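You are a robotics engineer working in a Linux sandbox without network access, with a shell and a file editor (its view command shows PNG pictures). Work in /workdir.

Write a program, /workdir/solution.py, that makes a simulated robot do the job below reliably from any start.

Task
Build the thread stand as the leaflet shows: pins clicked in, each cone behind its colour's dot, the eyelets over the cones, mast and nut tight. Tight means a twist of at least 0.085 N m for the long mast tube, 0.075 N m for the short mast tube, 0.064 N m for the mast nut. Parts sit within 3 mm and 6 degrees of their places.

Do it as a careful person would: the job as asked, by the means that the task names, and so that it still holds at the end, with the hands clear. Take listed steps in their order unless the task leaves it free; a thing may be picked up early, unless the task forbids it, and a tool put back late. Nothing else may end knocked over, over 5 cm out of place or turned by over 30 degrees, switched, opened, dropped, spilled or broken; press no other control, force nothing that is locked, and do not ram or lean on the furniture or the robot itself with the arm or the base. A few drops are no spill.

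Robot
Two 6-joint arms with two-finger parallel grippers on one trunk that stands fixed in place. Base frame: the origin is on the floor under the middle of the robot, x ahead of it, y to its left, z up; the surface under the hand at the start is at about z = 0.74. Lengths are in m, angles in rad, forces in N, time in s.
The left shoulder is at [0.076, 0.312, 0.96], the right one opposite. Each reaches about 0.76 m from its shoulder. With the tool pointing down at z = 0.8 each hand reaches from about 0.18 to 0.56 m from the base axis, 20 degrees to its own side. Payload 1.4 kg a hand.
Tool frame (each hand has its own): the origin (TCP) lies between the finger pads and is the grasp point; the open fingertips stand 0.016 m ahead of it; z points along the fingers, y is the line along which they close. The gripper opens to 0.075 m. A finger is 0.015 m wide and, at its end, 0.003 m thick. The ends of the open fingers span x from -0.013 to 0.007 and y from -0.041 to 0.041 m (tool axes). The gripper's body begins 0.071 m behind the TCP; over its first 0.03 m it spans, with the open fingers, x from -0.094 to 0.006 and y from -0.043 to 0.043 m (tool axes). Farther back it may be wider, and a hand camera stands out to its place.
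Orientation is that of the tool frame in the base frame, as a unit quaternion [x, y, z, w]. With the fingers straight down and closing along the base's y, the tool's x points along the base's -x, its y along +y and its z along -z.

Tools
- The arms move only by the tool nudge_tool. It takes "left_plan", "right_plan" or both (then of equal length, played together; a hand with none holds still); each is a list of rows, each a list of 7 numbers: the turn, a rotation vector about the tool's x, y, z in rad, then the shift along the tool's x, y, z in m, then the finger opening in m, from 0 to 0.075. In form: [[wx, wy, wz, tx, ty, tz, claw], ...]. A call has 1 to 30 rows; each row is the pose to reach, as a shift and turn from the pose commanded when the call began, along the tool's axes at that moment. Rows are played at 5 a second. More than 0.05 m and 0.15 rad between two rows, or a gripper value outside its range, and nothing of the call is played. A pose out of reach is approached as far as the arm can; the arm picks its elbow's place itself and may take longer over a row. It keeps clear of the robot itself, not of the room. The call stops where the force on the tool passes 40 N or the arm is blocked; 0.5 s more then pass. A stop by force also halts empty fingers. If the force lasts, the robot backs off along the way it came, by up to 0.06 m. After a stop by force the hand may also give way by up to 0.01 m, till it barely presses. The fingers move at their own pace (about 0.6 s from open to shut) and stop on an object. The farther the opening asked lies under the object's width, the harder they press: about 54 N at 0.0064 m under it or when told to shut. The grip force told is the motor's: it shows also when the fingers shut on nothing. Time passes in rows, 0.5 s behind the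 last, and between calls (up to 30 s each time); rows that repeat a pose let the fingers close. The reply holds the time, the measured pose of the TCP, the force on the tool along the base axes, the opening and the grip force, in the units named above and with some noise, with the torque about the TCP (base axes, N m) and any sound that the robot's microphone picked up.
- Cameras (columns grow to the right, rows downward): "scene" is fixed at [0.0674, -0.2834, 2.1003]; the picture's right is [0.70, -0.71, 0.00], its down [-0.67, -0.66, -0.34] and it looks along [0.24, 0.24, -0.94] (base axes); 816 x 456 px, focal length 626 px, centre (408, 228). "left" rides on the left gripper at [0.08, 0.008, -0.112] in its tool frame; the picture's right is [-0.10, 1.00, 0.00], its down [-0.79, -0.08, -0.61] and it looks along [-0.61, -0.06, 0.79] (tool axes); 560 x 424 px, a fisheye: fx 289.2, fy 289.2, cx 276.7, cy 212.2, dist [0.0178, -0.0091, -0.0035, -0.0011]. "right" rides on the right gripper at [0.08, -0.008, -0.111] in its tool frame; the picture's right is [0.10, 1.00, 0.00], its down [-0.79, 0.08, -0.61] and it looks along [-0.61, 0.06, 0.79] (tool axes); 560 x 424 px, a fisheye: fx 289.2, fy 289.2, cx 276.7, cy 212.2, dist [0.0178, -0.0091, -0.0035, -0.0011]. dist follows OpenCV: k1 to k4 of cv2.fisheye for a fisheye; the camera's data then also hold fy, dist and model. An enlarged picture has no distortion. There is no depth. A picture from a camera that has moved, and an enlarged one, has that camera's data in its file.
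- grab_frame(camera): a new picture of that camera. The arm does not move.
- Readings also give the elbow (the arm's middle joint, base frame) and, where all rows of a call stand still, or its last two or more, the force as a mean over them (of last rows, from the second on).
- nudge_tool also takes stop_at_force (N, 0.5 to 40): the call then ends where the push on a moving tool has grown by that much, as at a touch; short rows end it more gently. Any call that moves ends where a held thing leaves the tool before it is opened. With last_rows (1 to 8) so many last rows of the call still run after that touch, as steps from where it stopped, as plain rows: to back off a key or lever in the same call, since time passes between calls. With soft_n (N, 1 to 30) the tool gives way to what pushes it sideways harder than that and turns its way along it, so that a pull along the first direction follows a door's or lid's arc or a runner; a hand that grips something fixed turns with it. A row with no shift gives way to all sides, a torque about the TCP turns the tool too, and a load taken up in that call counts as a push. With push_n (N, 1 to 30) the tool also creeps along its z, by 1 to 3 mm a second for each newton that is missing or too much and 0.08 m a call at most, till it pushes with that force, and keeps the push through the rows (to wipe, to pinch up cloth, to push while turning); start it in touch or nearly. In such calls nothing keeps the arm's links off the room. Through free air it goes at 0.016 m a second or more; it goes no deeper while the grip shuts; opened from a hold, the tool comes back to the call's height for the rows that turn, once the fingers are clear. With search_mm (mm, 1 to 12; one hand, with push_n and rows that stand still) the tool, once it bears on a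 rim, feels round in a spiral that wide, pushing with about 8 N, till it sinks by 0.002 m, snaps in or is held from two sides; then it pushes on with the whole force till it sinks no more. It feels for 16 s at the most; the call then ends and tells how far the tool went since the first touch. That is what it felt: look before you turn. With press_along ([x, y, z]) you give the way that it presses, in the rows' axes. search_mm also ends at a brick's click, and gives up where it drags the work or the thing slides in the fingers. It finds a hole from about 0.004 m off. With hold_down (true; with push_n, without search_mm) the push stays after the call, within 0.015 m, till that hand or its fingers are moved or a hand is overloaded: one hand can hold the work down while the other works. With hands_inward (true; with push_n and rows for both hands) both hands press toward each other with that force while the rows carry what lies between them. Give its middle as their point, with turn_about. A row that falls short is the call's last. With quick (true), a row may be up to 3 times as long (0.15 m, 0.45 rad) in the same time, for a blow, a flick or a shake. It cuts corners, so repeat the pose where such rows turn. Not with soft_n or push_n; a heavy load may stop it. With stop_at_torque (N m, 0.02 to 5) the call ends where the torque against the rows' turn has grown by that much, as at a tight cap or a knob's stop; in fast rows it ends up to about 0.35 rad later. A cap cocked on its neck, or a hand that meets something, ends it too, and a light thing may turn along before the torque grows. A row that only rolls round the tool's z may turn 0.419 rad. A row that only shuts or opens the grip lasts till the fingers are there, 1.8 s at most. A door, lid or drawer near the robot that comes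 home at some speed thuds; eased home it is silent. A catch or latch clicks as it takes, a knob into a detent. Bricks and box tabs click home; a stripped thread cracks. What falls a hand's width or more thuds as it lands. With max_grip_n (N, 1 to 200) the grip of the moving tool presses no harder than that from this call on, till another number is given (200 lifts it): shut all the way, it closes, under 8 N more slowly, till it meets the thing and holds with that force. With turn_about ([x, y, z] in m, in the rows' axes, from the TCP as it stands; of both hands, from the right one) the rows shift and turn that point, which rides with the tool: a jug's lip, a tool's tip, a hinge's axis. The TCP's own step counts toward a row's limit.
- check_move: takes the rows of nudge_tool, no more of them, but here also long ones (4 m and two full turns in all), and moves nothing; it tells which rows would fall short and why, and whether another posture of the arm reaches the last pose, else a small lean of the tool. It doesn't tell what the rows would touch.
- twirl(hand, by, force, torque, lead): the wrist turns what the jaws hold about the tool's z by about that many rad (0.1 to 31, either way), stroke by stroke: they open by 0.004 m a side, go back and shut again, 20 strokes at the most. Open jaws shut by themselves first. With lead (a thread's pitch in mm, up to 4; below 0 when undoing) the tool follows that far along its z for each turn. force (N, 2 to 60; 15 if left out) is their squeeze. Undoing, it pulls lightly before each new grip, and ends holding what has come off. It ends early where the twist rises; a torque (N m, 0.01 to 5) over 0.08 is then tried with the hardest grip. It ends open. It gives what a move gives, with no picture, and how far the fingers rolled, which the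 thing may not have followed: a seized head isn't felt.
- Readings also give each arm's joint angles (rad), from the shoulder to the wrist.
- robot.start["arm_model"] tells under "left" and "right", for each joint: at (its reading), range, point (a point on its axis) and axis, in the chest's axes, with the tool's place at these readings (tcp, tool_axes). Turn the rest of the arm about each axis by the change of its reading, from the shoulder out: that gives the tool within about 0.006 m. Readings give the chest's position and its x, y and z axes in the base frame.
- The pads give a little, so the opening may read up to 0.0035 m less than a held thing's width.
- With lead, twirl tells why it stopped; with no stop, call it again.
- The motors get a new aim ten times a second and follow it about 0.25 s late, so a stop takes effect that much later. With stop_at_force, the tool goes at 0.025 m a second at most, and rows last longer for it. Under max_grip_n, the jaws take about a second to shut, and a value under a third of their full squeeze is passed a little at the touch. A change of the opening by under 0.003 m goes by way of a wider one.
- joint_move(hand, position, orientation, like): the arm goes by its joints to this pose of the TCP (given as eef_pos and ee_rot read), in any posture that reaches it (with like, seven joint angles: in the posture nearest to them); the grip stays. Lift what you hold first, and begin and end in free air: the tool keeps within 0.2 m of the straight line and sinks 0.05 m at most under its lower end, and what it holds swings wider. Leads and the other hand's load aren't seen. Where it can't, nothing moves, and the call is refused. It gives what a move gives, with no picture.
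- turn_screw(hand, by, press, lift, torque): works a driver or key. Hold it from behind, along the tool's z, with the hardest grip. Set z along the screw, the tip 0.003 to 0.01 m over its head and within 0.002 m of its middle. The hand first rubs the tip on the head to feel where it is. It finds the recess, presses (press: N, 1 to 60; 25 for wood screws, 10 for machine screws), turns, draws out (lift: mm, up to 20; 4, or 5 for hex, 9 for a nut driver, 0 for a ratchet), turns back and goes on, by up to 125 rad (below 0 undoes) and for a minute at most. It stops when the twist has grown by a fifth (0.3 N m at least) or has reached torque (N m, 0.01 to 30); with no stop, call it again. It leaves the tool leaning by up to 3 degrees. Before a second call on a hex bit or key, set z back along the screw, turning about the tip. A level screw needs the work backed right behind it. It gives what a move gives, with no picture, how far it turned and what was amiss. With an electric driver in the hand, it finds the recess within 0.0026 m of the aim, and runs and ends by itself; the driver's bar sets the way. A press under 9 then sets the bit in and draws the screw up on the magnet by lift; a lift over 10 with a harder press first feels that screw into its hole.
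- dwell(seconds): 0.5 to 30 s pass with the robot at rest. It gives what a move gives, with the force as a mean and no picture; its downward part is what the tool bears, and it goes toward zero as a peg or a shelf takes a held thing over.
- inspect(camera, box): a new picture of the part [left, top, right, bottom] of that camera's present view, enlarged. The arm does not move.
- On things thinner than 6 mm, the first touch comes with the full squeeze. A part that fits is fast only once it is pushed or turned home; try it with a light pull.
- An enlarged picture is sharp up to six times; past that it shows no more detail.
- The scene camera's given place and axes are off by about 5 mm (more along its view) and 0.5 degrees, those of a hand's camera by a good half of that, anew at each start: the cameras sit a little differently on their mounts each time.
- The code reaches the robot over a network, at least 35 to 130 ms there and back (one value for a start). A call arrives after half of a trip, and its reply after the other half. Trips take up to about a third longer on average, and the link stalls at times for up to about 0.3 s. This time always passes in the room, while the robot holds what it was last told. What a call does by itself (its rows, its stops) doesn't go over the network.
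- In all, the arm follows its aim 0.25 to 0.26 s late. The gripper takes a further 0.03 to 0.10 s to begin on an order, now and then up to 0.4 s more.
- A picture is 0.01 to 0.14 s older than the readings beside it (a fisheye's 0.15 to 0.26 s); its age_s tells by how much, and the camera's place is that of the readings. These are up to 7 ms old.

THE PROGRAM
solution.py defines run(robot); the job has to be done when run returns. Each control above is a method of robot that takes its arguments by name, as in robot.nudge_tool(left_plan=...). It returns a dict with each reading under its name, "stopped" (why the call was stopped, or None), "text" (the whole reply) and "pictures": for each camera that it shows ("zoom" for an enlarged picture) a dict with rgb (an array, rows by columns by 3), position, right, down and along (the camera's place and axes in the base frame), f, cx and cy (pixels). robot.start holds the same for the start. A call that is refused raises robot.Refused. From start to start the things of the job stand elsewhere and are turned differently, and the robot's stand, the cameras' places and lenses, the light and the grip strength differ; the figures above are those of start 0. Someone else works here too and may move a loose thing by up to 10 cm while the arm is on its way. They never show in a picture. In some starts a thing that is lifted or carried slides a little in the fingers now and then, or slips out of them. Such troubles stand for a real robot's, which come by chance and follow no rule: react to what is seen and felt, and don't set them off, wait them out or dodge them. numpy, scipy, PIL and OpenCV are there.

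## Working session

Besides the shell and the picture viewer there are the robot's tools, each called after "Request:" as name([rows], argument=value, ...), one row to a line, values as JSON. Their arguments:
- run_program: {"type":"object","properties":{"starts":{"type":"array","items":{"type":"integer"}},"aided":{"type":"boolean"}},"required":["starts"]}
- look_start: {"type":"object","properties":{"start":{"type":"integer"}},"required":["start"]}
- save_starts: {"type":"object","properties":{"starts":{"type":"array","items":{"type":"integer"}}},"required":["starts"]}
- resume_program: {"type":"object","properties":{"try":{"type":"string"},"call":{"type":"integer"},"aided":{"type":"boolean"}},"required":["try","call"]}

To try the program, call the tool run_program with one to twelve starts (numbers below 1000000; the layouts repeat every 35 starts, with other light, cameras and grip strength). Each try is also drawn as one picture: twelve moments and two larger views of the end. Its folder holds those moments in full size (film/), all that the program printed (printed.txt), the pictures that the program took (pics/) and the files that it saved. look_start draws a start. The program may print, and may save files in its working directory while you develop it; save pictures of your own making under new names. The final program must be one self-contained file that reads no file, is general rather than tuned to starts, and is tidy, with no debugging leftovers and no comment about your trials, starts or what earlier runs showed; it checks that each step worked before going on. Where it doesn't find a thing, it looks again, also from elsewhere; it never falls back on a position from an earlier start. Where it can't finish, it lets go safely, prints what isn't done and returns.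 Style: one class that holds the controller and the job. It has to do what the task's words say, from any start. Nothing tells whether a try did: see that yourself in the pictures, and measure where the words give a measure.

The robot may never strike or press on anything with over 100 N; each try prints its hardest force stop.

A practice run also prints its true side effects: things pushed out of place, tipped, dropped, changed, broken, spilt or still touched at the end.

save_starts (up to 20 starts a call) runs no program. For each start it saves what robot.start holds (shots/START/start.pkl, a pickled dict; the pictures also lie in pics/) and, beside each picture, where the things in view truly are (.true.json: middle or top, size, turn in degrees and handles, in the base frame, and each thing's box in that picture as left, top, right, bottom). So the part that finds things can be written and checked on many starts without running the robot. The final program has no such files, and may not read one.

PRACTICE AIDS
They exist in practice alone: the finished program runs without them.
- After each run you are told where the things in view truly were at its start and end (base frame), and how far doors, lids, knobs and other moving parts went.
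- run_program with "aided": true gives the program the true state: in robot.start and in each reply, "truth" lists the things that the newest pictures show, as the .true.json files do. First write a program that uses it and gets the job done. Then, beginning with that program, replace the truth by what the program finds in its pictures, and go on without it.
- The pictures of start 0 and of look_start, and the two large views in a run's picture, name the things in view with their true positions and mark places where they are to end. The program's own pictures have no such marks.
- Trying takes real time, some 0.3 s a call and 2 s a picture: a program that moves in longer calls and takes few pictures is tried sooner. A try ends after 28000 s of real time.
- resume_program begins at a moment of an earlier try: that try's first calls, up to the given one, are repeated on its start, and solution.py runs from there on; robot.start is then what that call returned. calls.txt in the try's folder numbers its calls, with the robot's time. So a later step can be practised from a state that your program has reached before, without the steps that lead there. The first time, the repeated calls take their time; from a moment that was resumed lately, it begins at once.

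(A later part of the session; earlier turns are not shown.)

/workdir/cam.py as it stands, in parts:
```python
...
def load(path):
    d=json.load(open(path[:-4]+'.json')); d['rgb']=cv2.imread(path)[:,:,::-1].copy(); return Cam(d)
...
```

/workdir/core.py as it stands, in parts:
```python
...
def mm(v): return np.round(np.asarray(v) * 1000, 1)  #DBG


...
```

```bash
cd /workdir; cat src/n_plan.py
```

```text
    # ------------------------------------------------------------ choosing grips

    def efforts(self, side, part, tools, gap, rise, twist=None):
        """How tight it gets, at the joints' limits, near other things and for the camera's view past the trunk, to come to
        tool poses along the fingers or from above, and to twist there about a point. Over CRAMPED where the fingers may brush
        something; infinite where it cannot be done, or where the same row holds a better pose."""
        paths = [tools, tools @ pose(-STAND_OFF * UP), shifted(tools, rise * UP), tools @ pose(-STAND_OFF / 2 * UP), shifted(tools, rise / 2 * UP)]
        paths = np.stack(paths + [swung(tools, twist, -angle) for angle in (0.4, 0.8) if twist is not None], axis=-3)
        room, askew = self.joints_for(side, paths)[1].min(axis=-1), np.abs(tools[..., 2, 1])
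        across = np.logaddexp(0, 10 * (0.05 - SIGN[side] * carry(tools, -0.2 * UP)[..., 1]))
        sight = np.outer(np.linspace(0.2, 0.8, 9), self.arms[side].eye[:3, 3] - STAND_OFF * UP)
        hidden = 0.02 / outside(self.trunk(side)[:1], carry(tools, sight)).min(axis=-1).clip(0.004, 0.02) - 1
        least = np.where((room > 0.03) & (askew < 0.35), 0.05 / np.clip(room, 0.03, 0.5) + askew + 0.3 * across + hidden, np.inf)
        for barred in self.arms[side].barred:
            least[np.abs((tools - barred) * [1, 1, 1, 12]).max(axis=(-2, -1)) < 0.2] = np.inf
        around, efforts = self.surroundings(side, [part], alone=True), np.full(room.shape, np.inf)
        rows = np.arange(len(least))
        for best in np.argsort(least, axis=1).T:
            worth = least[rows, best] + 0.6 < (np.inf if part.kind == 'arm' else efforts.min(axis=1))
            row, column, clear = rows[worth], best[worth], np.full(worth.sum(), 0.02)
            for step in range(paths.shape[2]):
                if (clear > 0).any():
                    live = clear > 0
                    clear[live] = np.minimum(clear[live], self.clearance(side, paths[row[live], column[live], step], gap, around))
            crowding = np.select([clear > 0.003, clear > 0], [0.008 / clear.clip(0.003), CRAMPED + 12 - 3000 * clear], np.inf)
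            efforts[row, column] = least[row, column] + crowding
        return efforts

    def seat_efforts(self, side, part, errand, grasps):
        """The efforts of bringing a part to its seat with each of some grasps, and how far above the seat to let go."""
        handling, seat = HANDLING[part.kind], self.plate @ errand.seat
        twist, rise = seat[:3, 3] if handling.thread else None, errand.depth + HOVER
        efforts = np.array([40 * early + self.efforts(side, part, shifted(seat, early * UP) @ grasps, handling.opening, rise - early, twist)
                            for early in handling.early])
        return np.where(efforts < CRAMPED, efforts, np.inf).min(axis=0), handling.early[efforts.argmin(axis=0)]

    def picks(self, part, frame, grips):
        """For each hand and each of some grips: the tool's pose and the effort of taking a part up from a pose, or of putting it there."""
        tools = (frame if part.kind == 'arm' else levelled(frame)) @ grips.grasps
        return Record(part=part, grips=grips, tools=tools, efforts=np.array([self.efforts(side, part, tools, grips.opening, LIFT) for side in SIDES]))

    def best_pick(self, picks, then):
        """The hand and the grasp that best serve both to take a part up and for what follows."""
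        total = picks.efforts + (then if picks.part.kind == 'arm' else then.min(axis=-1, keepdims=True)) + picks.grips.costs
        hand, row, column = np.unravel_index(total.argmin(), total.shape)
        return Record(part=picks.part, side=SIDES[hand], tool=picks.tools[row, column], grasp=picks.grips.grasps[row, column],
                      opening=picks.grips.opening, effort=total.min(), stages=[], rough=False)

    def resting_places(self, part, axes=None):
        """Poses in which a part can be put down: in its own rest, or on free, level ground (there with given axes, if any)."""
        shape, cells = SHAPES[part.kind], table_cells(0.015)
        if part.home is not None:
            yield part.home
        things = np.vstack([carry(frame, other.cloud) for other, frame in self.known([part])] + self.fixtures)
        room = np.minimum(cdist(cells[:, :2], things[:, :2]).min(axis=1), np.minimum(cells[:, 0] + 0.19, 0.1 - cells[:, 0]))
        room = np.minimum(room, outside(self.trunk('left'), cells + 0.05 * UP) - 0.06)
        votes = (np.minimum(room, 0.07) - 0.08 * np.abs(cells[:, 1])) * (room > 0.025)
        lying = list(circle(8, np.cos(shape.taper)) - np.sin(shape.taper) * UP) if part.kind != 'arm' else []
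        for axis, k in itertools.product(axes or [UP] * HANDLING[part.kind].stands + lying, peaks(cells, votes, 0.07, 0, 7)):
            frame = resting(shape, cells[k], axis)
            if cdist(carry(frame, shape.cloud)[:, :2], things[:, :2]).min() > 0.012:
                yield frame

    def plan_regrip(self, picks, seating):
        """How to take a part up and where to put it down, so that it can then be gripped for its seat."""
        best = Record(effort=np.inf)
        for count, stage in enumerate(self.resting_places(picks.part) if picks.efforts.min() < np.inf else ()):
            staging = self.picks(picks.part, stage, picks.grips)
            plan = self.best_pick(picks, staging.efforts)
            plan.effort += self.best_pick(staging, seating).effort
            if plan.effort < best.effort:
                best, plan.stages = plan, [stage]
            if best.effort < picks.efforts.min() + 3.5 + 0.3 * count:
                break
        return best

    def plan_fetch(self, picks, seating):
        """How to pinch a stubby part just to get it out into the open: round its middle, or where it lies, squarely by its foot."""
        part, frame, middle = picks.part, picks.part.frame, SHAPES[picks.part.kind].middle
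        tools = (levelled(frame) @ pose(middle / 2) if lies(frame) else pose(carry(frame, middle))) @ PINCHES
        opening = HANDLING[part.kind].opening
        efforts = np.array([self.efforts(side, part, tools, opening, LIFT) for side in SIDES]) + 0.5 * (1 + tools[..., 2, 2]) * lies(frame)
        hand, row, column = np.unravel_index(efforts.argmin(), efforts.shape)
        stages = [stage for stage in self.resting_places(part, None if lies(frame) else [frame[:3, 2]]) if lies(stage) == lies(frame)]
        stages.sort(key=lambda stage: self.best_pick(self.picks(part, stage, picks.grips), seating).effort)
        return Record(part=part, side=SIDES[hand], tool=tools[row, column], grasp=inverse(frame) @ tools[row, column],
                      opening=opening, effort=efforts.min(), stages=stages, rough=True)

    def plans_to_make_room(self, part):
        """Ways to put aside the loose cones and holders that stand close round a part, the nearest first."""
        def distance(frame):
            return np.linalg.norm(frame[:2, 3] - carry(part.frame, SHAPES[part.kind].middle)[:2])

        for other in sorted(self.loose(), key=lambda other: distance(other.frame)):
            if other is not part and distance(other.frame) < 0.12:
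                picks = self.picks(other, other.frame, HANDLING[other.kind].grips[0])
                for stage in (stage for stage in self.resting_places(other, [UP]) if distance(stage) > 0.15):
                    plan = self.best_pick(picks, self.picks(other, stage, picks.grips).efforts)
                    plan.stages = [stage]
                    yield plan

    def plans(self, parts, errand):
        """Ways to get one of some like parts to its seat, the simplest first: straight there, by way of another grip,
        fetched out into the open first, or after making room."""
        for grips in HANDLING[errand.kind].grips:
            seating = np.array([self.seat_efforts(side, parts[0], errand, grips.grasps)[0] for side in SIDES])
            options = [self.picks(part, part.frame, grips) for part in parts]
            yield min((self.best_pick(picks, seating) for picks in options), key=lambda plan: plan.effort)
            yield from (self.plan_regrip(picks, seating) for picks in options)
        yield from (self.plan_fetch(picks, seating) for picks in options if errand.kind in ('holder', 'nut'))
        yield from self.plans_to_make_room(parts[0])

    def plan(self, errand):
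        """Which part to take for a step of the leaflet, and how. One that has fallen onto the plate goes first."""
        parts = self.at_hand(errand)
        in_the_way = [part for part in parts if ground_at(carry(part.frame, SHAPES[part.kind].cloud)).max() == 0]
        best = Record(effort=np.inf)
        for plan in itertools.chain(self.plans(in_the_way, errand) if in_the_way else (), self.plans(parts, errand)):
            best = plan if plan.effort < best.effort else best
            if best.effort < CRAMPED:
                break
        if best.effort == np.inf:
            raise RuntimeError('no grip reaches the %s and its seat' % errand.name)
        return best

    def plan_strokes(self, part):
        """The hand, and its poses about a threaded part's axis, for the longest strokes that there is room for."""
        handling, headings, best = HANDLING[part.kind], np.arange(24, -25, -1) * STROKE_STEP, Record(merit=0)
        height, ahead = handling.hold
        for side, lean in itertools.product(SIDES, np.array([45, 35, 25, 52]) * DEG):
            around = self.surroundings(side, [part], alone=True)
            grasps = pose((height + 0.0005) * UP, leaning(headings, lean)) @ pose(-ahead * UP)
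            tools = pose(self.frame_of(part)[:3, 3]) @ np.array([grasps, grasps @ pose(-0.035 * UP)])
            q, room = self.joints_for(side, tools)
            room = np.minimum(room.clip(max=0.15), 14 * self.clearance(side, tools.reshape(-1, 4, 4), handling.opening, around).reshape(2, -1))
            swings = np.abs(np.diff(q[0, :, :4], axis=0)).max(axis=1).clip(0.13)
            for first, last in itertools.combinations(np.flatnonzero(room.min(axis=0) > 0.04), 2):
                least, ends = room[0, first:last + 1].min(), headings[[first, last]]
                merit = 1 + np.ptp(ends) + 5 * (least - swings[first:last].max()) - 0.6 * abs(lean - 45 * DEG) - 0.1 * SIGN[side] * ends.sum()
                if least > 0.04 and 5 < last - first < 18 and merit > best.merit:
                    best = Record(merit=merit, side=side, grasps=grasps[first:last + 1])
        if not best.merit:
            raise RuntimeError('there is no room to turn the %s' % part.kind)
        return best
```

```bash
cd /workdir; cat src/m_class.py | sed -n 1,700p
```

```text
# ---------------------------------------------------------------- the arm's errors and bulk

FIT_SPREAD = np.r_[np.array([8, 1, 1, 3, 2, 2]) * DEG, [0.06] * 3, [0.0015] * 3, [0.35 * DEG] * 3, [0.012] * 3]
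STIFFNESS = np.array([200, 200, 200, 12, 12, 12])
LINK_RADIUS, FAR, TOUCH, ODD = 0.045, 0.03, 6, 32
TABLE_HEIGHT = 0.74


def true_frames(arm, q, fit):
    """Where the tool and the camera truly are at these read joint angles, by a fit of the arm's errors."""
    tool = shifted(arm.root, fit[6:9]) @ forward(arm.links, q + joint_errors(arm, q, fit)) @ pose(fit[9:12])
    return tool, tool @ pose(turn=spin(fit[12:15])) @ arm.eye


def joint_errors(arm, q, fit):
    """Fixed offsets, and sag that grows with each pitch joint's lever to the hand's weight."""
    tool, chain = forward(arm.links, q, joints=True)
    lever = (chain[..., 3:4, :] + 0.06 * tool[..., None, :3, 2] - chain[..., :3, :])[..., :2]
    errors = np.zeros(np.shape(q)) + fit[:6]
    errors[..., 1:4] += (0.015 + fit[15:18]) * (lever[..., 0] * np.cos(q[..., :1]) + lever[..., 1] * np.sin(q[..., :1]))
    return errors


def explain(arm, sightings):
    """The arm's errors that best explain some sightings of the plate's marks, and the cost of what is left over.
    The pattern within a picture counts for more than its place, which the joints' play blurs."""
    q = np.array([s.q for s in sightings])
    owner = np.concatenate([[k] * len(s.points) for k, s in enumerate(sightings)])
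    points, seen = (np.vstack([getattr(s, name) for s in sightings]) for name in ('points', 'rays'))
    weights = (np.eye(len(owner)) - 0.82 * (owner[:, None] == owner) / np.bincount(owner)[owner]) / 0.001

    def misses(scaled):
        cameras = true_frames(arm, q, scaled * FIT_SPREAD)[1][owner]
        due = unit(np.einsum('nij,ni->nj', cameras[:, :3, :3], points - cameras[:, :3, 3]))
        return np.r_[(weights @ (due - seen)).ravel(), scaled]

    best = least_squares(misses, arm.fit / FIT_SPREAD, loss='soft_l1', f_scale=3, max_nfev=25)
    return Record(fit=best.x * FIT_SPREAD, cost=best.cost)


def fit_errors(arm):
    """The arm's errors by its sightings, leaving out any that are at odds with the rest."""
    sightings = arm.sightings
    best = explain(arm, sightings)
    while len(sightings) > 3 and best.cost > ODD:
        rest, better = min(((rest, explain(arm, rest)) for rest in itertools.combinations(sightings, len(sightings) - 1)),
                           key=lambda option: option[1].cost)
        if better.cost > best.cost - ODD:
            break
        sightings, best = rest, better
    return best.fit


def information(arm, q):
    """What a sighting of the plate's marks from each of some postures tells about the arm's errors."""
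    seen = np.array([unit(carry(inverse(true_frames(arm, q, arm.fit + step * FIT_SPREAD)[1]), MARKS)) for step in 1e-3 * np.eye(19, 18)])
    slopes = (seen[:18] - seen[18]).reshape(18, len(q), 3 * len(MARKS)) / (1e-3 * 0.004)
    return np.einsum('anm,bnm->nab', slopes, slopes)


def pushing(arm, q, point, force):
    """The angles that the soft joints have to aim at, for a point on the tool to push straight down with a force."""
    heights = carry(forward(arm.links, q + 1e-4 * np.eye(7, 6)), point)[:, 2]
    return q - force * (heights[:6] - heights[6]) / 1e-4 / STIFFNESS


def base_of(arm):
    """The robot's base frame, by where an arm's shoulder turns out to be."""
    return swung(shifted(arm.root, arm.fit[6:9]), carry(arm.root, arm.links.foot) + arm.fit[6:9], arm.fit[0])


def link_balls(arm, q):
    """Points along the arm from the elbow to the wrist."""
    chain = carry(arm.root, forward(arm.links, q, joints=True)[1]) + arm.fit[6:9]
    return np.clip(1 - np.abs(np.subtract.outer([0.5, 1, 1.25, 1.5, 1.75, 2, 3, 4], range(5))), 0, 1) @ chain


# ---------------------------------------------------------------- the controller and the job

class ThreadStandBuilder:

    def __init__(self, robot):
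        self.robot = robot
        self.reply = start = robot.start
        chest = pose(start['chest position'], np.array(start['chest axes']).T)
        self.arms = {}
        for side in SIDES:
            model, lens = start['arm_model'][side], view_of(start['pictures'][side])
            tool = chest @ pose(model['tcp'], Rotation.from_matrix(np.array(model['tool_axes']).T).as_matrix())
            mount = inverse(tool) @ lens.told
            self.arms[side] = Record(links=links_of(start, side), root=pose([-0.4, 0, TABLE - TABLE_HEIGHT]), fit=np.zeros(18),
                                     sightings=[], lens=lens, mount=mount, eye=mount, eye_shifts=[], masks={},
                                     aim=tool, trim=np.zeros(3), opening=OPEN, held=None, barred=[])
        self.plate, self.base = np.eye(4), None
        self.stud = Record(kind='stud', colour=None, frame=pose(STUD), seat=pose(STUD))
        self.parts = [self.stud] + [Record(kind=kind, colour=colour, frame=None, seat=None, home=None, doubted=None, lost_at=None)
                                    for kind, colour in KIT]
        self.fixtures = [BENCH.cloud]
        self.leaflet = ANY_LEAFLET / 1000
        self.first_views = []
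        self.searching = True
        self.clicks = 0
        self.slipped = False

    # ------------------------------------------------------------ readings

    def call(self, name, **arguments):
        reply = getattr(self.robot, name)(**arguments)
        if 'left_eef_pos' in reply:
            self.reply = reply
        self.clicks += any(sound in str(reply.get('heard')) for sound in ('snap', 'click'))
        self.slipped |= 'left the tool' in str(reply.get('stopped'))
        return reply

    def read(self, side):
        return pose(self.reply[side + '_eef_pos'], Rotation.from_quat(self.reply[side + '_ee_rot']).as_matrix())

    def gap(self, side):
        return self.reply[side + '_finger_gap']

    def to_true(self, side, read):
        arm = self.arms[side]
        return true_frames(arm, backward(arm.links, read)[0], arm.fit)[0]

    def joints_for(self, side, tool):
        """The joint angles to be read where the tool truly has these poses, and the room to their limits."""
        arm = self.arms[side]
        q, room = backward(arm.links, inverse(shifted(arm.root, arm.fit[6:9])) @ tool @ pose(-arm.fit[9:12]))
        q = q - joint_errors(arm, q, arm.fit)
        return q, np.minimum(room, np.minimum(q - arm.links.limits[:, 0], arm.links.limits[:, 1] - q).min(axis=-1))

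    def tool(self, side):
        return self.to_true(side, self.read(side))

    def aim(self, side):
        """Where a hand's present command is meant to bring it."""
        return shifted(self.to_true(side, self.arms[side].aim), -self.arms[side].trim)

    def frame_of(self, part):
        for side, arm in self.arms.items():
            if arm.held is part:
                return self.tool(side) @ part.grip
        return part.frame if part.seat is None else self.plate @ part.seat

    def known(self, skip=()):
        """The shape and pose of each part whose place is known."""
        return [(SHAPES[part.kind], self.frame_of(part)) for part in self.parts
                if part.frame is not None and not any(part is one for one in skip)]

    # ------------------------------------------------------------ moving

    def commands(self, side, poses):
        """The poses to ask for, so that the tool comes to these true ones."""
        arm = self.arms[side]
        return forward(arm.links, self.joints_for(side, shifted(np.reshape(poses, (-1, 4, 4)), arm.trim))[0])

    def rows(self, side, commands, opening):
        steps = inverse(self.arms[side].aim) @ np.array(commands)
        return np.c_[spin_of(steps[:, :3, :3]), steps[:, :3, 3], np.full(len(steps), opening)]

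    def play(self, side, poses, opening=None, pace=0.2, **options):
        """Takes the tool through true poses with the fingers at one opening. True if nothing stopped it.
        pace is the most that one of the big joints may turn in a row."""
        arm = self.arms[side]
        arm.opening = arm.opening if opening is None else opening
        rows = []
        for ends in itertools.pairwise([arm.aim, *self.commands(side, poses)]):
            (distance, angle), swing = apart(*ends), np.ptp(backward(arm.links, np.array(ends))[0][:, :4], axis=0).max()
            count = max(1, int(np.ceil(max(distance / 0.049, angle / 0.147, min(swing, 1) / pace))))
            rows.extend(between(*ends, np.arange(1, count + 1) / count))
        while rows:
            plan = self.rows(side, rows[:30], arm.opening)
            count = int(np.argmax(np.r_[np.linalg.norm(plan[:, :3], axis=1), 9] > 2.8))
            reply = self.call('nudge_tool', **{side + '_plan': plan[:count].tolist()}, **options)
            arm.aim, rows = rows[count - 1], rows[count:]
            distance, angle = apart(arm.aim, self.read(side))
            if reply['stopped'] or ('out of reach' in reply['text'] and (distance > 0.005 or angle > 2 * DEG)):
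                arm.aim = self.read(side)
                return False
        return True

    def make_up(self, side, tool, gains):
        """Trims the coming commands by a share of what the soft joints have left over, at the fingers or at the foot of what they hold."""
        arm = self.arms[side]
        point = arm.held.grip[:3, 3] if arm.held else np.zeros(3)
        miss = carry(tool, point) - carry(self.tool(side), point)
        arm.trim = np.clip(arm.trim + gains * miss.clip(-0.008, 0.008), -0.015, 0.015)
        return np.linalg.norm(miss)

    def steer(self, side, tool, gains=0.7):
        """Goes to a pose near by and comes to rest there. Gives how far off it is."""
        return self.make_up(side, tool, gains) if self.play(side, [tool] * 2) else np.inf

    def close_in(self, side, tool, stand_off):
        """Brings the open fingers along their length to a pose; where they touch the ground just short of it, they ease off.
        True if nothing else was in their way."""
        arm, trims, forces = self.arms[side], [], []
        for step, back in enumerate((*np.arange(stand_off - 0.008, 0.002, -0.009), 0, 0, 0)):
            trims.append(arm.trim)
            miss = self.steer(side, tool @ pose(-back * UP))
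            forces.append(self.reply[side + '_force'][2])
            if miss > (0.007 if step > 1 else 0.02):
                arm.trim = trims[0]
                return False
            if back < 0.007 and forces[-1] > np.median(forces[:3]) + TOUCH and (self.tool(side) - tool)[2, 3] > 0.001:
                print('   TOUCH', forces, mm(self.tool(side)[:3, 3] - tool[:3, 3]))  #DBG
                arm.trim = trims[3]
                return self.play(side, [shifted(self.tool(side), 0.001 * UP)] * 2)
            if back == 0 and miss < 0.001:
                break
        return True

    # ------------------------------------------------------------ keeping clear

    def surroundings(self, side, skip=(), alone=False, berth=0.025):
        """What a hand has to keep clear of, as balls and big solids. The other arm is given a berth; alone leaves it out."""
        arm, other = self.arms[side], self.arms[OTHER[side]]
        clouds = self.fixtures + [carry(frame, shape.cloud) for shape, frame in self.known([arm.held, *skip])]
        balls = [np.pad(np.vstack(clouds), ((0, 0), (0, 1)))]
        if not alone:
            links = link_balls(other, backward(other.links, other.aim)[0])
            balls += [np.c_[carry(self.aim(OTHER[side]), HAND_BALLS[:, :3]), HAND_BALLS[:, 3] + berth],
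                      np.c_[links, np.full(len(links), LINK_RADIUS + berth)]]
        solids = [*GROUND, WALL, faces_of(1000 * self.leaflet), *self.trunk(side)]
        solids += [UNSEEN] * self.searching
        return Record(centres=np.vstack(balls)[:, :3].T.copy(), radii=np.vstack(balls)[:, 3], few=np.vstack([balls[0][::19], *balls[1:]]),
                      solids=np.array(solids))

    def trunk(self, side):
        return solids_at(TRUNK.solids, base_of(self.arms[side]) if self.base is None else self.base)

    def clearance(self, side, tools, gap, around, load=None):
        """How near the arm comes to anything at each of these poses, up to FAR; load is a held part."""
        solids, corners = gripper(gap).solids, gripper(gap).corners
        if load:
            solids = np.vstack([solids, solids_at(SHAPES[load.kind].solids, load.grip)])
            corners = np.vstack([corners, carry(load.grip, SHAPES[load.kind].cloud[::3])])
        low, high = corners.min(axis=0)[:, None] - FAR, corners.max(axis=0)[:, None] + FAR
        links = link_balls(self.arms[side], self.joints_for(side, tools)[0])
        rooms = np.minimum(outside(around.solids, carry(tools, corners)).min(axis=1) + 0.003,
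                           (cdist(links.reshape(-1, 3), around.few[:, :3]) - around.few[:, 3]).reshape(len(tools), -1).min(axis=1) - LINK_RADIUS)
        for k in np.flatnonzero(rooms > -0.002):
            local = tools[k, :3, :3].T @ (around.centres - tools[k, :3, 3:])
            near = np.maximum(low - local, local - high).max(axis=0) < around.radii
            rooms[k] = min(rooms[k], (outside(solids, local[:, near].T) - around.radii[near]).min(initial=FAR))
        return np.minimum(rooms, FAR)

    def way_to(self, side, goal, gap):
        """Poses that lead through free air to a goal, round whatever is in the way; None if there are none."""
        arm = self.arms[side]
        ends, load = np.array([self.aim(side), goal]), arm.held
        first, last = self.joints_for(side, ends)[0]
        crowded, tight = (self.clearance(side, ends, gap, self.surroundings(side, alone=alone), load) - 0.002 for alone in (False, True))
        around = self.surroundings(side, berth=0.025 + min(0, (crowded - tight.clip(max=0.012)).min()))

        def poses(q):
            return true_frames(arm, q, arm.fit)[0]

        def leg(a, b, step):
            distance, angle = apart(*poses(np.array([a, b])))
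            count = int(max(distance / 0.045, angle / 0.135, np.abs(b - a).max() / 0.16) / step) + 1
            return poses(np.linspace(a, b, count + 1)[1:])

        def free(a, b):
            tools = leg(a, b, 0.35)
            away = np.linalg.norm(tools[:, None, :3, 3] - ends[:, :3, 3], axis=2)
            needed = np.minimum(tight + 0.6 * away, tight.clip(0, 0.012) + 0.15 * away).min(axis=1).clip(max=0.022)
            return all((self.clearance(side, tools[k::5], gap, around, load) >= needed[k::5]).all() for k in range(min(5, len(tools))))

        def vias(end, count):
            shifts = [up * UP - back * end[:3, 2] for up in (0, 0.03, 0.06, 0.1, 0.15, 0.22) for back in (0, 0.05, 0.1)]
            tools = [shifted(end, np.array(shifts[1:]))]
            if count:
                random = np.random.default_rng(1)
                places = end[:3, 3] + random.normal([-0.05, 0, 0.1], [0.07, 0.1, 0.06], (count, 3))
                tools.append(pose(places, spin(random.normal(0, 0.4, (count, 3))) @ end[:3, :3]))
< truncated lines 279-394 >
... - (tools @ self.arms[side].eye)[:, :3, 3]
            alike = np.max((unit(sights) @ unit(middle - np.reshape(eyes, (-1, 3))).T) ** 2, axis=1, initial=0)
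            costs = 2 * alike + 3 * np.linalg.norm(sights, axis=1) + 0.1 * self.journey(side, tools)
            options.append((side, tools, np.where(self.in_sight(side, tools, points).all(axis=1), costs, np.inf)))
        for side, tools, costs in sorted(options, key=lambda option: option[2].min(initial=np.inf)):
            if len(sides) > 1:
                self.park(OTHER[side])
            screens, eye = self.screens(side, skip, own=False), self.arms[side].eye[:3, 3]
            if self.go_to_best(side, tools, costs, lambda tool: not blocked(screens, carry(tool, eye), points, 0.004).any()) is not None:
                return side
        return None

    # ------------------------------------------------------------ getting to know the arms and the table

    def find_fingertips(self, view):
        """Learns from a picture of the open fingers how the camera really sits on the hand."""
        arm = self.arms[view.side]
        on_hand = Record(rgb=view.rgb, f=view.f, bend=view.bend, centre=view.centre, pose=arm.mount)
        fit = fit_shape(FINGERTIPS, np.eye(4), [(on_hand, [])], slides(0.003, 0.003, 0.003))
        if fit.share > 0.7:
            arm.eye_shifts.append(fit.frame[:3, 3])
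            arm.eye = shifted(arm.mount, -np.median(arm.eye_shifts, axis=0))

    def learn_from(self, view):
        """Fits the arm's errors anew if the view shows the plate's marks."""
        arm = self.arms[view.side]
        if len(arm.eye_shifts) < 3:
            self.find_fingertips(view)
        marks, pixels = match_marks(self.place_view(view))
        if len(marks) >= 5:
            arm.sightings.append(Record(q=view.q, points=MARKS[marks], rays=local_rays(view, pixels)))
            arm.fit = fit_errors(arm)
        return view

    def find_plate(self, side):
        """Looks about until the plate shows, and makes its frame the one that this arm works in."""
        arm = self.arms[side]
        for middle in ((0.03, 0), (0.03, 0.15), (0.03, -0.15), (-0.1, 0), (0.15, 0), (0.03, 0.3), (0.03, -0.3)):
            tools = self.outlooks(side, [*middle, 0], (55, 65), (0.33, 0.38))
            if self.go_to_best(side, tools, np.abs(tools[:, 0, 1]) + 3 * tools[:, 0, 3]) is not None:
                view = self.take(side)
                plate = plate_in(view, 0.0)
                if plate is not None:
                    for one in (arm, self.arms[OTHER[side]]):
                        one.root = one.root if one.sightings else inverse(plate) @ one.root
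                    return self.learn_from(view)
        raise RuntimeError('the base plate is not to be seen')

    def calibrate(self, side):
        """Looks at the plate's marks in postures as unlike as can be, to learn where the hand truly is."""
        arm = self.arms[side]
        views = [self.find_plate(side)]
        for _ in range(12):
            if len(arm.sightings) >= 8:
                break
            middles = list(itertools.product([-0.018], (-0.15, -0.06, 0, 0.06, 0.15), (0, 0.06)))
            tools = self.outlooks(side, middles, (22, 33, 45, 60, 75), (0.21, 0.27, 0.33))
            tools = tools[self.in_sight(side, tools, MARKS).all(axis=1)]
            so_far = np.eye(18) + information(arm, np.array([view.q for view in views])).sum(axis=0)
            gains = np.linalg.slogdet(so_far + information(arm, self.joints_for(side, tools)[0]))[1]
            if self.go_to_best(side, tools, 0.1 * self.journey(side, tools) - gains) is not None:
                views.append(self.learn_from(self.take(side)))
        if len(arm.sightings) < 4:
            raise RuntimeError("the %s camera does not make out the plate's marks" % side)
        return views

    def survey(self, cells, views=(), times=3, most=16, learn=False):
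        """Takes pictures until each of some places has been seen from several directions."""
        views, middles = list(views), cells[np.unique(np.rint(cells[:, :2] / 0.11), axis=0, return_index=True)[1]]

        def sights(eyes, shown):
            ways = cells - eyes[:, None]
            return unit(ways) * (shown & (np.linalg.norm(ways, axis=2) < 0.45) & (unit(ways)[..., 2] < -0.55))[..., None]

        def worth(ways, earlier):
            return np.linalg.norm(ways, axis=-1) * np.clip((1 - np.einsum('...nd,vnd->...nv', ways, earlier).max(axis=-1)) / 0.08, 0, 1)

        options = {}
        for side in SIDES:
            tools = self.outlooks(side, middles, (50, 62, 75), (0.28, 0.34), 30)
            tools = tools[tools[:, 2, 3] > 0.16]
            options[side] = tools, sights((tools @ self.arms[side].eye)[:, :3, 3], self.in_sight(side, tools, cells))
        for _ in range(most):
            earlier, need = np.zeros((1, len(cells), 3)), np.full(len(cells), float(times))
            for view in views:
                ways = sights(view.pose[None, :3, 3], sample(view.free, project(view, cells)[None]) > 0.99)
                earlier, need = np.vstack([earlier, ways]), np.maximum(need - worth(ways[0], earlier), 0)
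            gains = {side: worth(ways, earlier) @ need / (1 + 0.1 * self.journey(side, tools)) for side, (tools, ways) in options.items()}
            side = max(SIDES, key=lambda side: gains[side].max(initial=0) * (1.3 if views and views[-1].side == side else 1))
            tools, ways = options[side]
            if gains[side].max(initial=0) < 0.04 * len(cells):
                break
            self.park(OTHER[side])
            k = self.go_to_best(side, tools, np.where(gains[side] > 0.02 * len(cells), -gains[side], np.inf))
            if k is None:
                options[side] = tools[:0], ways[:0]
            else:
                views.append(self.learn_from(self.take(side)) if learn else self.take(side))
        return [self.place_view(view) for view in views]

    def find_trunk(self):
        """Settles where the robot's trunk is, by looking over its front edge with both cameras."""
        base, sights = np.mean([base_of(arm) for arm in self.arms.values()], axis=0), []
        base[2, 3] = TABLE - TABLE_HEIGHT
        for side in SIDES[::-1]:
            self.park(OTHER[side])
            if self.travel(side, base @ pose([0.21, 0.12 * SIGN[side], 1.0], leaning(0, 0))):
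                self.play(side, [self.aim(side)] * 2)
                view = self.take(side)
                view.free = view.past_hand
                sights.append((view, []))
        fit = fit_shape(TRUNK, base, sights, slides(0.008))
        print('trunk', len(sights), mm(base[:3, 3]), mm(fit.frame[:3, 3]), round(fit.share, 2), round(fit.seen))  #DBG
        self.base = fit.frame if fit.share > 0.3 else base

    def take_stock(self):
        """Gets to know both arms, looks over the table and finds every part."""
        views = []
        for side in SIDES:
            self.park(OTHER[side])
            views += self.calibrate(side)
        self.find_trunk()
        self.first_views = views = self.survey(table_cells(0.04), views, times=4, learn=True)
        edge = find_leaflet(views)
        if edge is not None:
            self.leaflet = carry(edge, LEAFLET / 1000)
        self.search(views, table_cells(0.005), 5)
        if self.missing():
            raise RuntimeError('a %s is not to be found' % self.missing()[0].kind)
        for part in self.parts[1:]:
            for place in HANDLING[part.kind].rests:
                part.home = part.frame
                self.fixtures.append(carry(part.frame, [*place, 0]) * [1, 1, 0] + BOARD * UP + SHAPES['rest'].cloud)

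    def candidates(self, kind, colour, count, views, cells, fallen=False):
        """Where some pictures seem to show a kind of part, apart from the parts whose places are known."""
        known = [carry(frame, piece) for shape, frame in self.known() for piece in shape.pieces]
        homes = [carry(part.home, piece) for part in self.parts if part.kind == kind and part.home is not None for piece in SHAPES[kind].pieces]
        earlier = [without(view, homes) for view in self.first_views if homes]
        if kind == 'arm':
            found = find_arm(views, cells, known, fallen)
        elif fallen:
            found = find_fallen(kind, views, earlier, cells, known)
        elif is_rod(SHAPES[kind]):
            found = find_rods(kind, views, earlier, cells, known, count)
        else:
            found = find_blobs(kind, colour or 'dark', views, cells, known, count)
        leaflet = faces_of(1000 * self.leaflet)[None]
        return sorted((one for one in found if outside(leaflet, one.frame[:3, 3]) > 0), key=lambda one: -one.score)

    def look_closer(self, part, frame):
        """Looks from near by and from several sides at what may be a part. Gives the best fit of its outline."""
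        shape, sides, views, sights = SHAPES[part.kind], SIDES, [], []
        middle, fallen = carry(frame, shape.middle), is_rod(shape) and frame[2, 2] < 0.99
        for _ in range(3):
            side = self.look_at(sides, carry(frame, shape.middle + np.outer([-0.3, 0.3], shape.span)), (), [view.pose[:3, 3] for view in views])
            if side:
                sides = [side]
                views.append(self.take(side))
                sights.append(self.sight(side, part, frame, middle + circle(8, 0.08 if fallen else 0.5 * shape.span.min() + 0.012)))
        if fallen:
            best = fit_fallen(shape, frame, [(view, screens) for view, (_, screens) in zip(views, sights)], sights)
        else:
            found = self.candidates(part.kind, part.colour, 1, views, table_cells(0.004, middle, 0.13 if part.kind == 'arm' else 0.02))
            best = fit_closely(part, [frame, *(one.frame for one in found)], sights)
            if found and hasattr(shape, 'finned'):
                best.frame, best.share = best.frame if best.share > 0.28 else found[0].frame, max(best.share, found[0].score - 0.17)
        print('    closer', sides, len(sights), '%s %d %.2f %s' % (mm(carry(best.frame, shape.middle)), np.arccos(min(1, best.frame[2, 2])) / DEG, best.share, self.tr(part, best.frame)))  #DBG
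        return best

    def find(self, part, views, cells, dismissed):
        """Gives a part the pose of the likeliest candidate that bears a closer look; so too the like parts that are missing."""
        shape, lost = SHAPES[part.kind], [one for one in self.missing() if (one.kind, one.colour) == (part.kind, part.colour)]
        rounds = [False] if part.home is None else [True] if part.kind == 'arm' else [False, True]
        for one in (one for fallen in rounds if lost for one in self.candidates(part.kind, part.colour, len(lost) + 5, views, cells, fallen)):
            middle, room = carry(one.frame, shape.middle), 0.7 * shape.span.min() + 0.004
            taken = [carry(frame, other.middle) for other, frame in self.known()]
            if lost and one.score > FAINT and np.linalg.norm(taken + dismissed - middle, axis=1).min() > room:
                print('   cand', part.kind, part.colour, np.round(middle * 1000), round(np.degrees(np.arccos(min(1, one.frame[2, 2])))), round(one.score, 2), self.tr(part, one.frame))  #DBG
                if one.score < SURE or one.frame[2, 2] < 0.99 or views is not self.first_views:
                    fit = self.look_closer(part, one.frame)
                    one = Record(frame=settled(shape, fit.frame) if fit.share > 0.28 else one.frame,
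                                 score=one.score + (fit.share - 0.2) * (fit.seen > 20))
                if one.score < LIKELY or np.linalg.norm(taken - carry(one.frame, shape.middle), axis=1).min() < room:
                    dismissed.append(middle)
                else:
                    lost.pop().frame = one.frame

    def search(self, views, cells, attempts):
        """Looks for every part whose place is not known: in some views first, then in more of the whole table."""
        for attempt in range(attempts):
            if attempt and self.missing():
                cells = table_cells(0.005)
                views = self.survey(table_cells(0.04), views if attempt % 2 else (), times=4 + attempt // 3)
            for part in {(part.kind, part.colour): part for part in self.missing()}.values():
                self.find(part, views, cells, [])
                for view in views + self.first_views:
                    view.maps.clear()
        self.searching = False

    def find_again(self, part, place):
        """Looks for a part that is not where it was thought to be, first round that place."""
        print('Looking for the %s again.' % part.kind)
        part.frame, part.seat, part.lost_at = None, None, place
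        for side in SIDES:
            self.park(side, OPEN)
        self.searching = True
        self.search(self.survey(table_cells(0.03, place, 0.13), times=4), table_cells(0.005, place, 0.16), 2)

    def keep_watch(self):
        """Looks whether the parts that stand about loose are still where they were, and finds those that are not."""
        for side in SIDES:
            self.park(side, OPEN)
        views = [Record(**{**vars(self.take(side)), 'reach': 0.7}) for side in SIDES if self.loose()]
        for part in self.loose():
            shape, middle = SHAPES[part.kind], carry(part.frame, SHAPES[part.kind].middle)
            others = [carry(frame, piece) for other, frame in self.known([part]) for piece in other.pieces]
            clear = [view for view in (without(view, others, middle) for view in views) if shown(view, carry(part.frame, shape.hull)).mean() > 0.5]
            score = functools.partial(silhouette_scores, shape, part.colour or 'dark', views=3 * clear)
            print('   watch', part.kind, part.colour, len(clear), round(improve(shape, score, middle, part.frame[:3, 2], 0.004, 0).score, 2), self.tr(part, part.frame))  #DBG
            doubtful = clear and improve(shape, score, middle, part.frame[:3, 2], 0.004, 0).score < FAINT
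            if doubtful and self.look_closer(part, part.frame).share < FAINT:
                self.find_again(part, middle)

    def at_hand(self, errand):
        """The parts that can serve for a step of the leaflet. While there are none, those that got lost are looked for again."""
        parts = [part for part in self.parts if (part.kind, part.colour) == (errand.kind, errand.colour) and part.seat is None]
        for _ in range(3):
            if all(part.frame is None for part in parts):
                self.find_again(parts[0], parts[0].lost_at)
        if all(part.frame is None for part in parts):
            raise RuntimeError('the %s is not to be found' % errand.name)
        return [part for part in parts if part.frame is not None]

    def loose(self):
        return [part for part in self.parts if part.kind in ('cone', 'holder') and part.seat is None and part.frame is not None]

    def missing(self):
        return [part for part in self.parts if part.frame is None]
```

View /workdir/runs/039_start582/film.png

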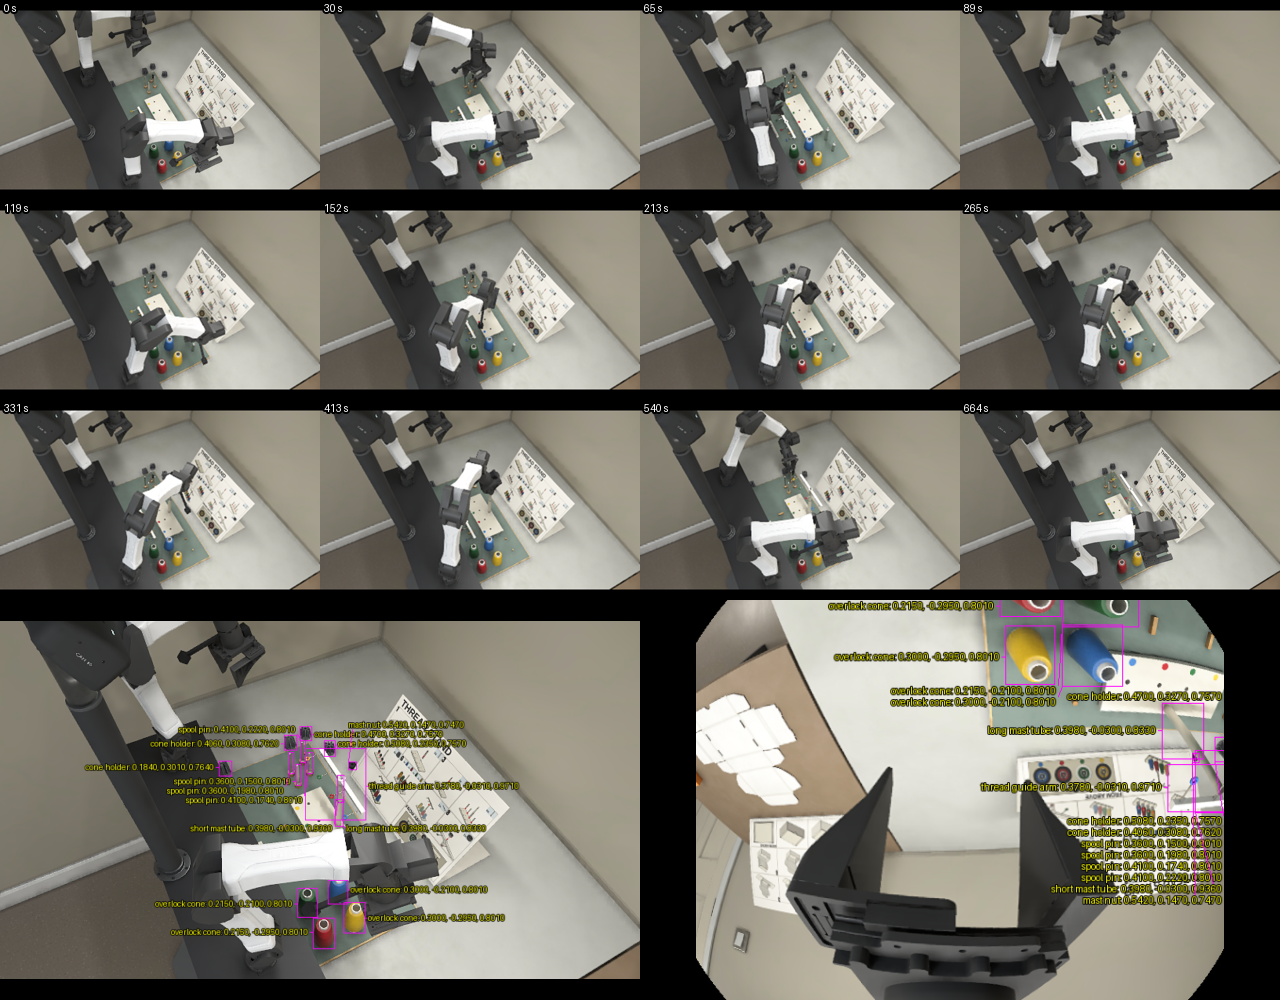

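```bash
cd /workdir; ls runs/039_start582/pics | tail -n 60 | grep png | tr '\n' ' '; cat /tmp/t.py; grep -n "LEAFLET\b\|^FAINT\|SURE\|def table_cells" -A1 core.py | head -n 60; python - <<'E'
import pickle,numpy as np
from dev import *
d=pickle.load(open('runs/039_start582/d14.pkl','rb'))
print(mm(d['leaflet']))
L=pickle.load(open('runs/039_start582/log.pkl','rb'))
for i,v in enumerate(L['views']):
    if v['n']>295: print(i,v['n'],v['side'],mm(v['pose'][:3,3]),v['whole'],[ (t['name'],t.get('box')) for t in v['truth'] if t['name']=='mast nut'])
E
```

```text
343_right.png 345_right.png 347_right.png 349_right.png 351_right.png 353_right.png 356_right.png 358_right.png 360_right.png 363_left.png 365_left.png 367_left.png 369_left.png 371_left.png 373_left.png 376_right.png 379_right.png 382_right.png 385_left.png 387_left.png 389_left.png 391_left.png 393_left.png 396_left.png 398_left.png 400_left.png 404_right.png 406_right.png 408_left.png 409_right.png import sys,glob,cv2,numpy as np,os
d,a,b=sys.argv[1],int(sys.argv[2]),int(sys.argv[3])
fs=sorted(glob.glob(d+'/pics/*.png'),key=lambda f:int(os.path.basename(f).split('_')[0]))[a:b or None]
W,H=int(sys.argv[4]) if len(sys.argv)>4 else 380,0
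H=W*3//4; cols=1520//W
o=np.zeros(((len(fs)+cols-1)//cols*H,cols*W,3),np.uint8)
for k,f in enumerate(fs):
    im=cv2.imread(f); s=min(W/im.shape[1],H/im.shape[0]); im=cv2.resize(im,None,fx=s,fy=s,interpolation=cv2.INTER_AREA)[:H,:W]
    cv2.putText(im,os.path.basename(f)[:-4],(3,14),0,0.5,(0,0,255),1)
    o[k//cols*H:k//cols*H+im.shape[0],k%cols*W:k%cols*W+im.shape[1]]=im
cv2.imwrite('/tmp/v.png',o)
430:ANY_LEAFLET = np.array([(x + z / 2, y, z) for x in (150, 500) for y in (-330, 320) for z in (-29, 260)])
431:LEAFLET = np.array([(x, y, z) for x, z in ((-5, 0), (152, 260), (200, 260), (200, 0)) for y in (-220, 220)], float)
432-UNSEEN = faces_of(block((-240, 200), (-600, 600), (-200, 113))[0])
--
443:def table_cells(step, middle=(0, 0), radius=1.0):
444-    """A grid of places on the ground, over the part of the table that the hands work on."""
--
1035:SURE, LIKELY, FAINT = 0.6, 0.5, 0.3
1036-TRIES, CRAMPED = 16, 30
--
1237:        self.leaflet = ANY_LEAFLET / 1000
1238-        self.first_views = []
--
1655:            self.leaflet = carry(edge, LEAFLET / 1000)
1656-        self.search(views, table_cells(0.005), 5)
--
1709:                if one.score < SURE or one.frame[2, 2] < 0.99 or views is not self.first_views:
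1710-                    fit = self.look_closer(part, one.frame)
[[ 176.9 -284.   -29. ]
 [ 157.1  155.6  -29. ]
 [ 333.7 -276.9  231. ]
 [ 313.9  162.6  231. ]
 [ 381.7 -274.8  231. ]
 [ 361.9  164.8  231. ]
 [ 381.7 -274.8  -29. ]
 [ 361.9  164.8  -29. ]]
54 298 right [-180.9   28.7  260.8] True [('mast nut', None)]
55 300 right [-159.  -119.5  243.7] True [('mast nut', None)]
56 302 right [  69.9 -298.8  246.7] True [('mast nut', None)]
57 304 right [ -98.1 -268.2  260.9] True [('mast nut', None)]
58 306 right [-240.6  118.8  244.2] True [('mast nut', None)]
59 308 right [-187.6   88.9  280.7] True [('mast nut', None)]
60 310 right [-240.   -39.4  241.5] True [('mast nut', None)]
61 312 right [-120.  -189.1  244.1] True [('mast nut', None)]
62 314 right [-150.3  -79.2  299.8] True [('mast nut', None)]
63 316 right [-179.8   29.3  260.6] True [('mast nut', None)]
64 319 left [ 66.6 289.  243.2] True [('mast nut', None)]
65 321 left [-160.9  258.5  242.9] True [('mast nut', None)]
66 323 left [-121.1  179.9  243.7] True [('mast nut', None)]
67 325 left [-49.2 288.  243.6] True [('mast nut', None)]
68 327 left [ 45.5 474.6 299.5] True [('mast nut', None)]
69 329 left [-110.5  537.   273.3] True [('mast nut', None)]
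70 332 right [  44.7 -435.3  300. ] True [('mast nut', None)]
71 334 right [-109.6 -498.8  270.3] True [('mast nut', None)]
72 337 right [  49.2 -221.6  272.9] True [('mast nut', None)]
73 340 left [-29.1 312.6 300.5] True [('mast nut', None)]
74 342 left [ 92.9 192.7 309.3] True [('mast nut', None)]
75 344 left [-166.7  199.1  284.4] True [('mast nut', None)]
76 346 left [ 48.2 340.  283.3] True [('mast nut', None)]
77 348 left [-139.8  -50.4  242.8] True [('mast nut', None)]
78 350 left [ 86.1 558.6 273.1] True [('mast nut', None)]
79 352 left [ 11.1  79.6 270.8] True [('mast nut', None)]
80 354 left [-12.8  41.9 282.1] True [('mast nut', None)]
81 358 right [ -76.3 -364.   300.7] True [('mast nut', None)]
82 360 right [  50.1 -303.1  272.4] True [('mast nut', None)]
83 362 left [-173.2  389.3  368.2] True [('mast nut', None)]
84 363 right [-187.8 -330.5  360.8] True [('mast nut', None)]
```

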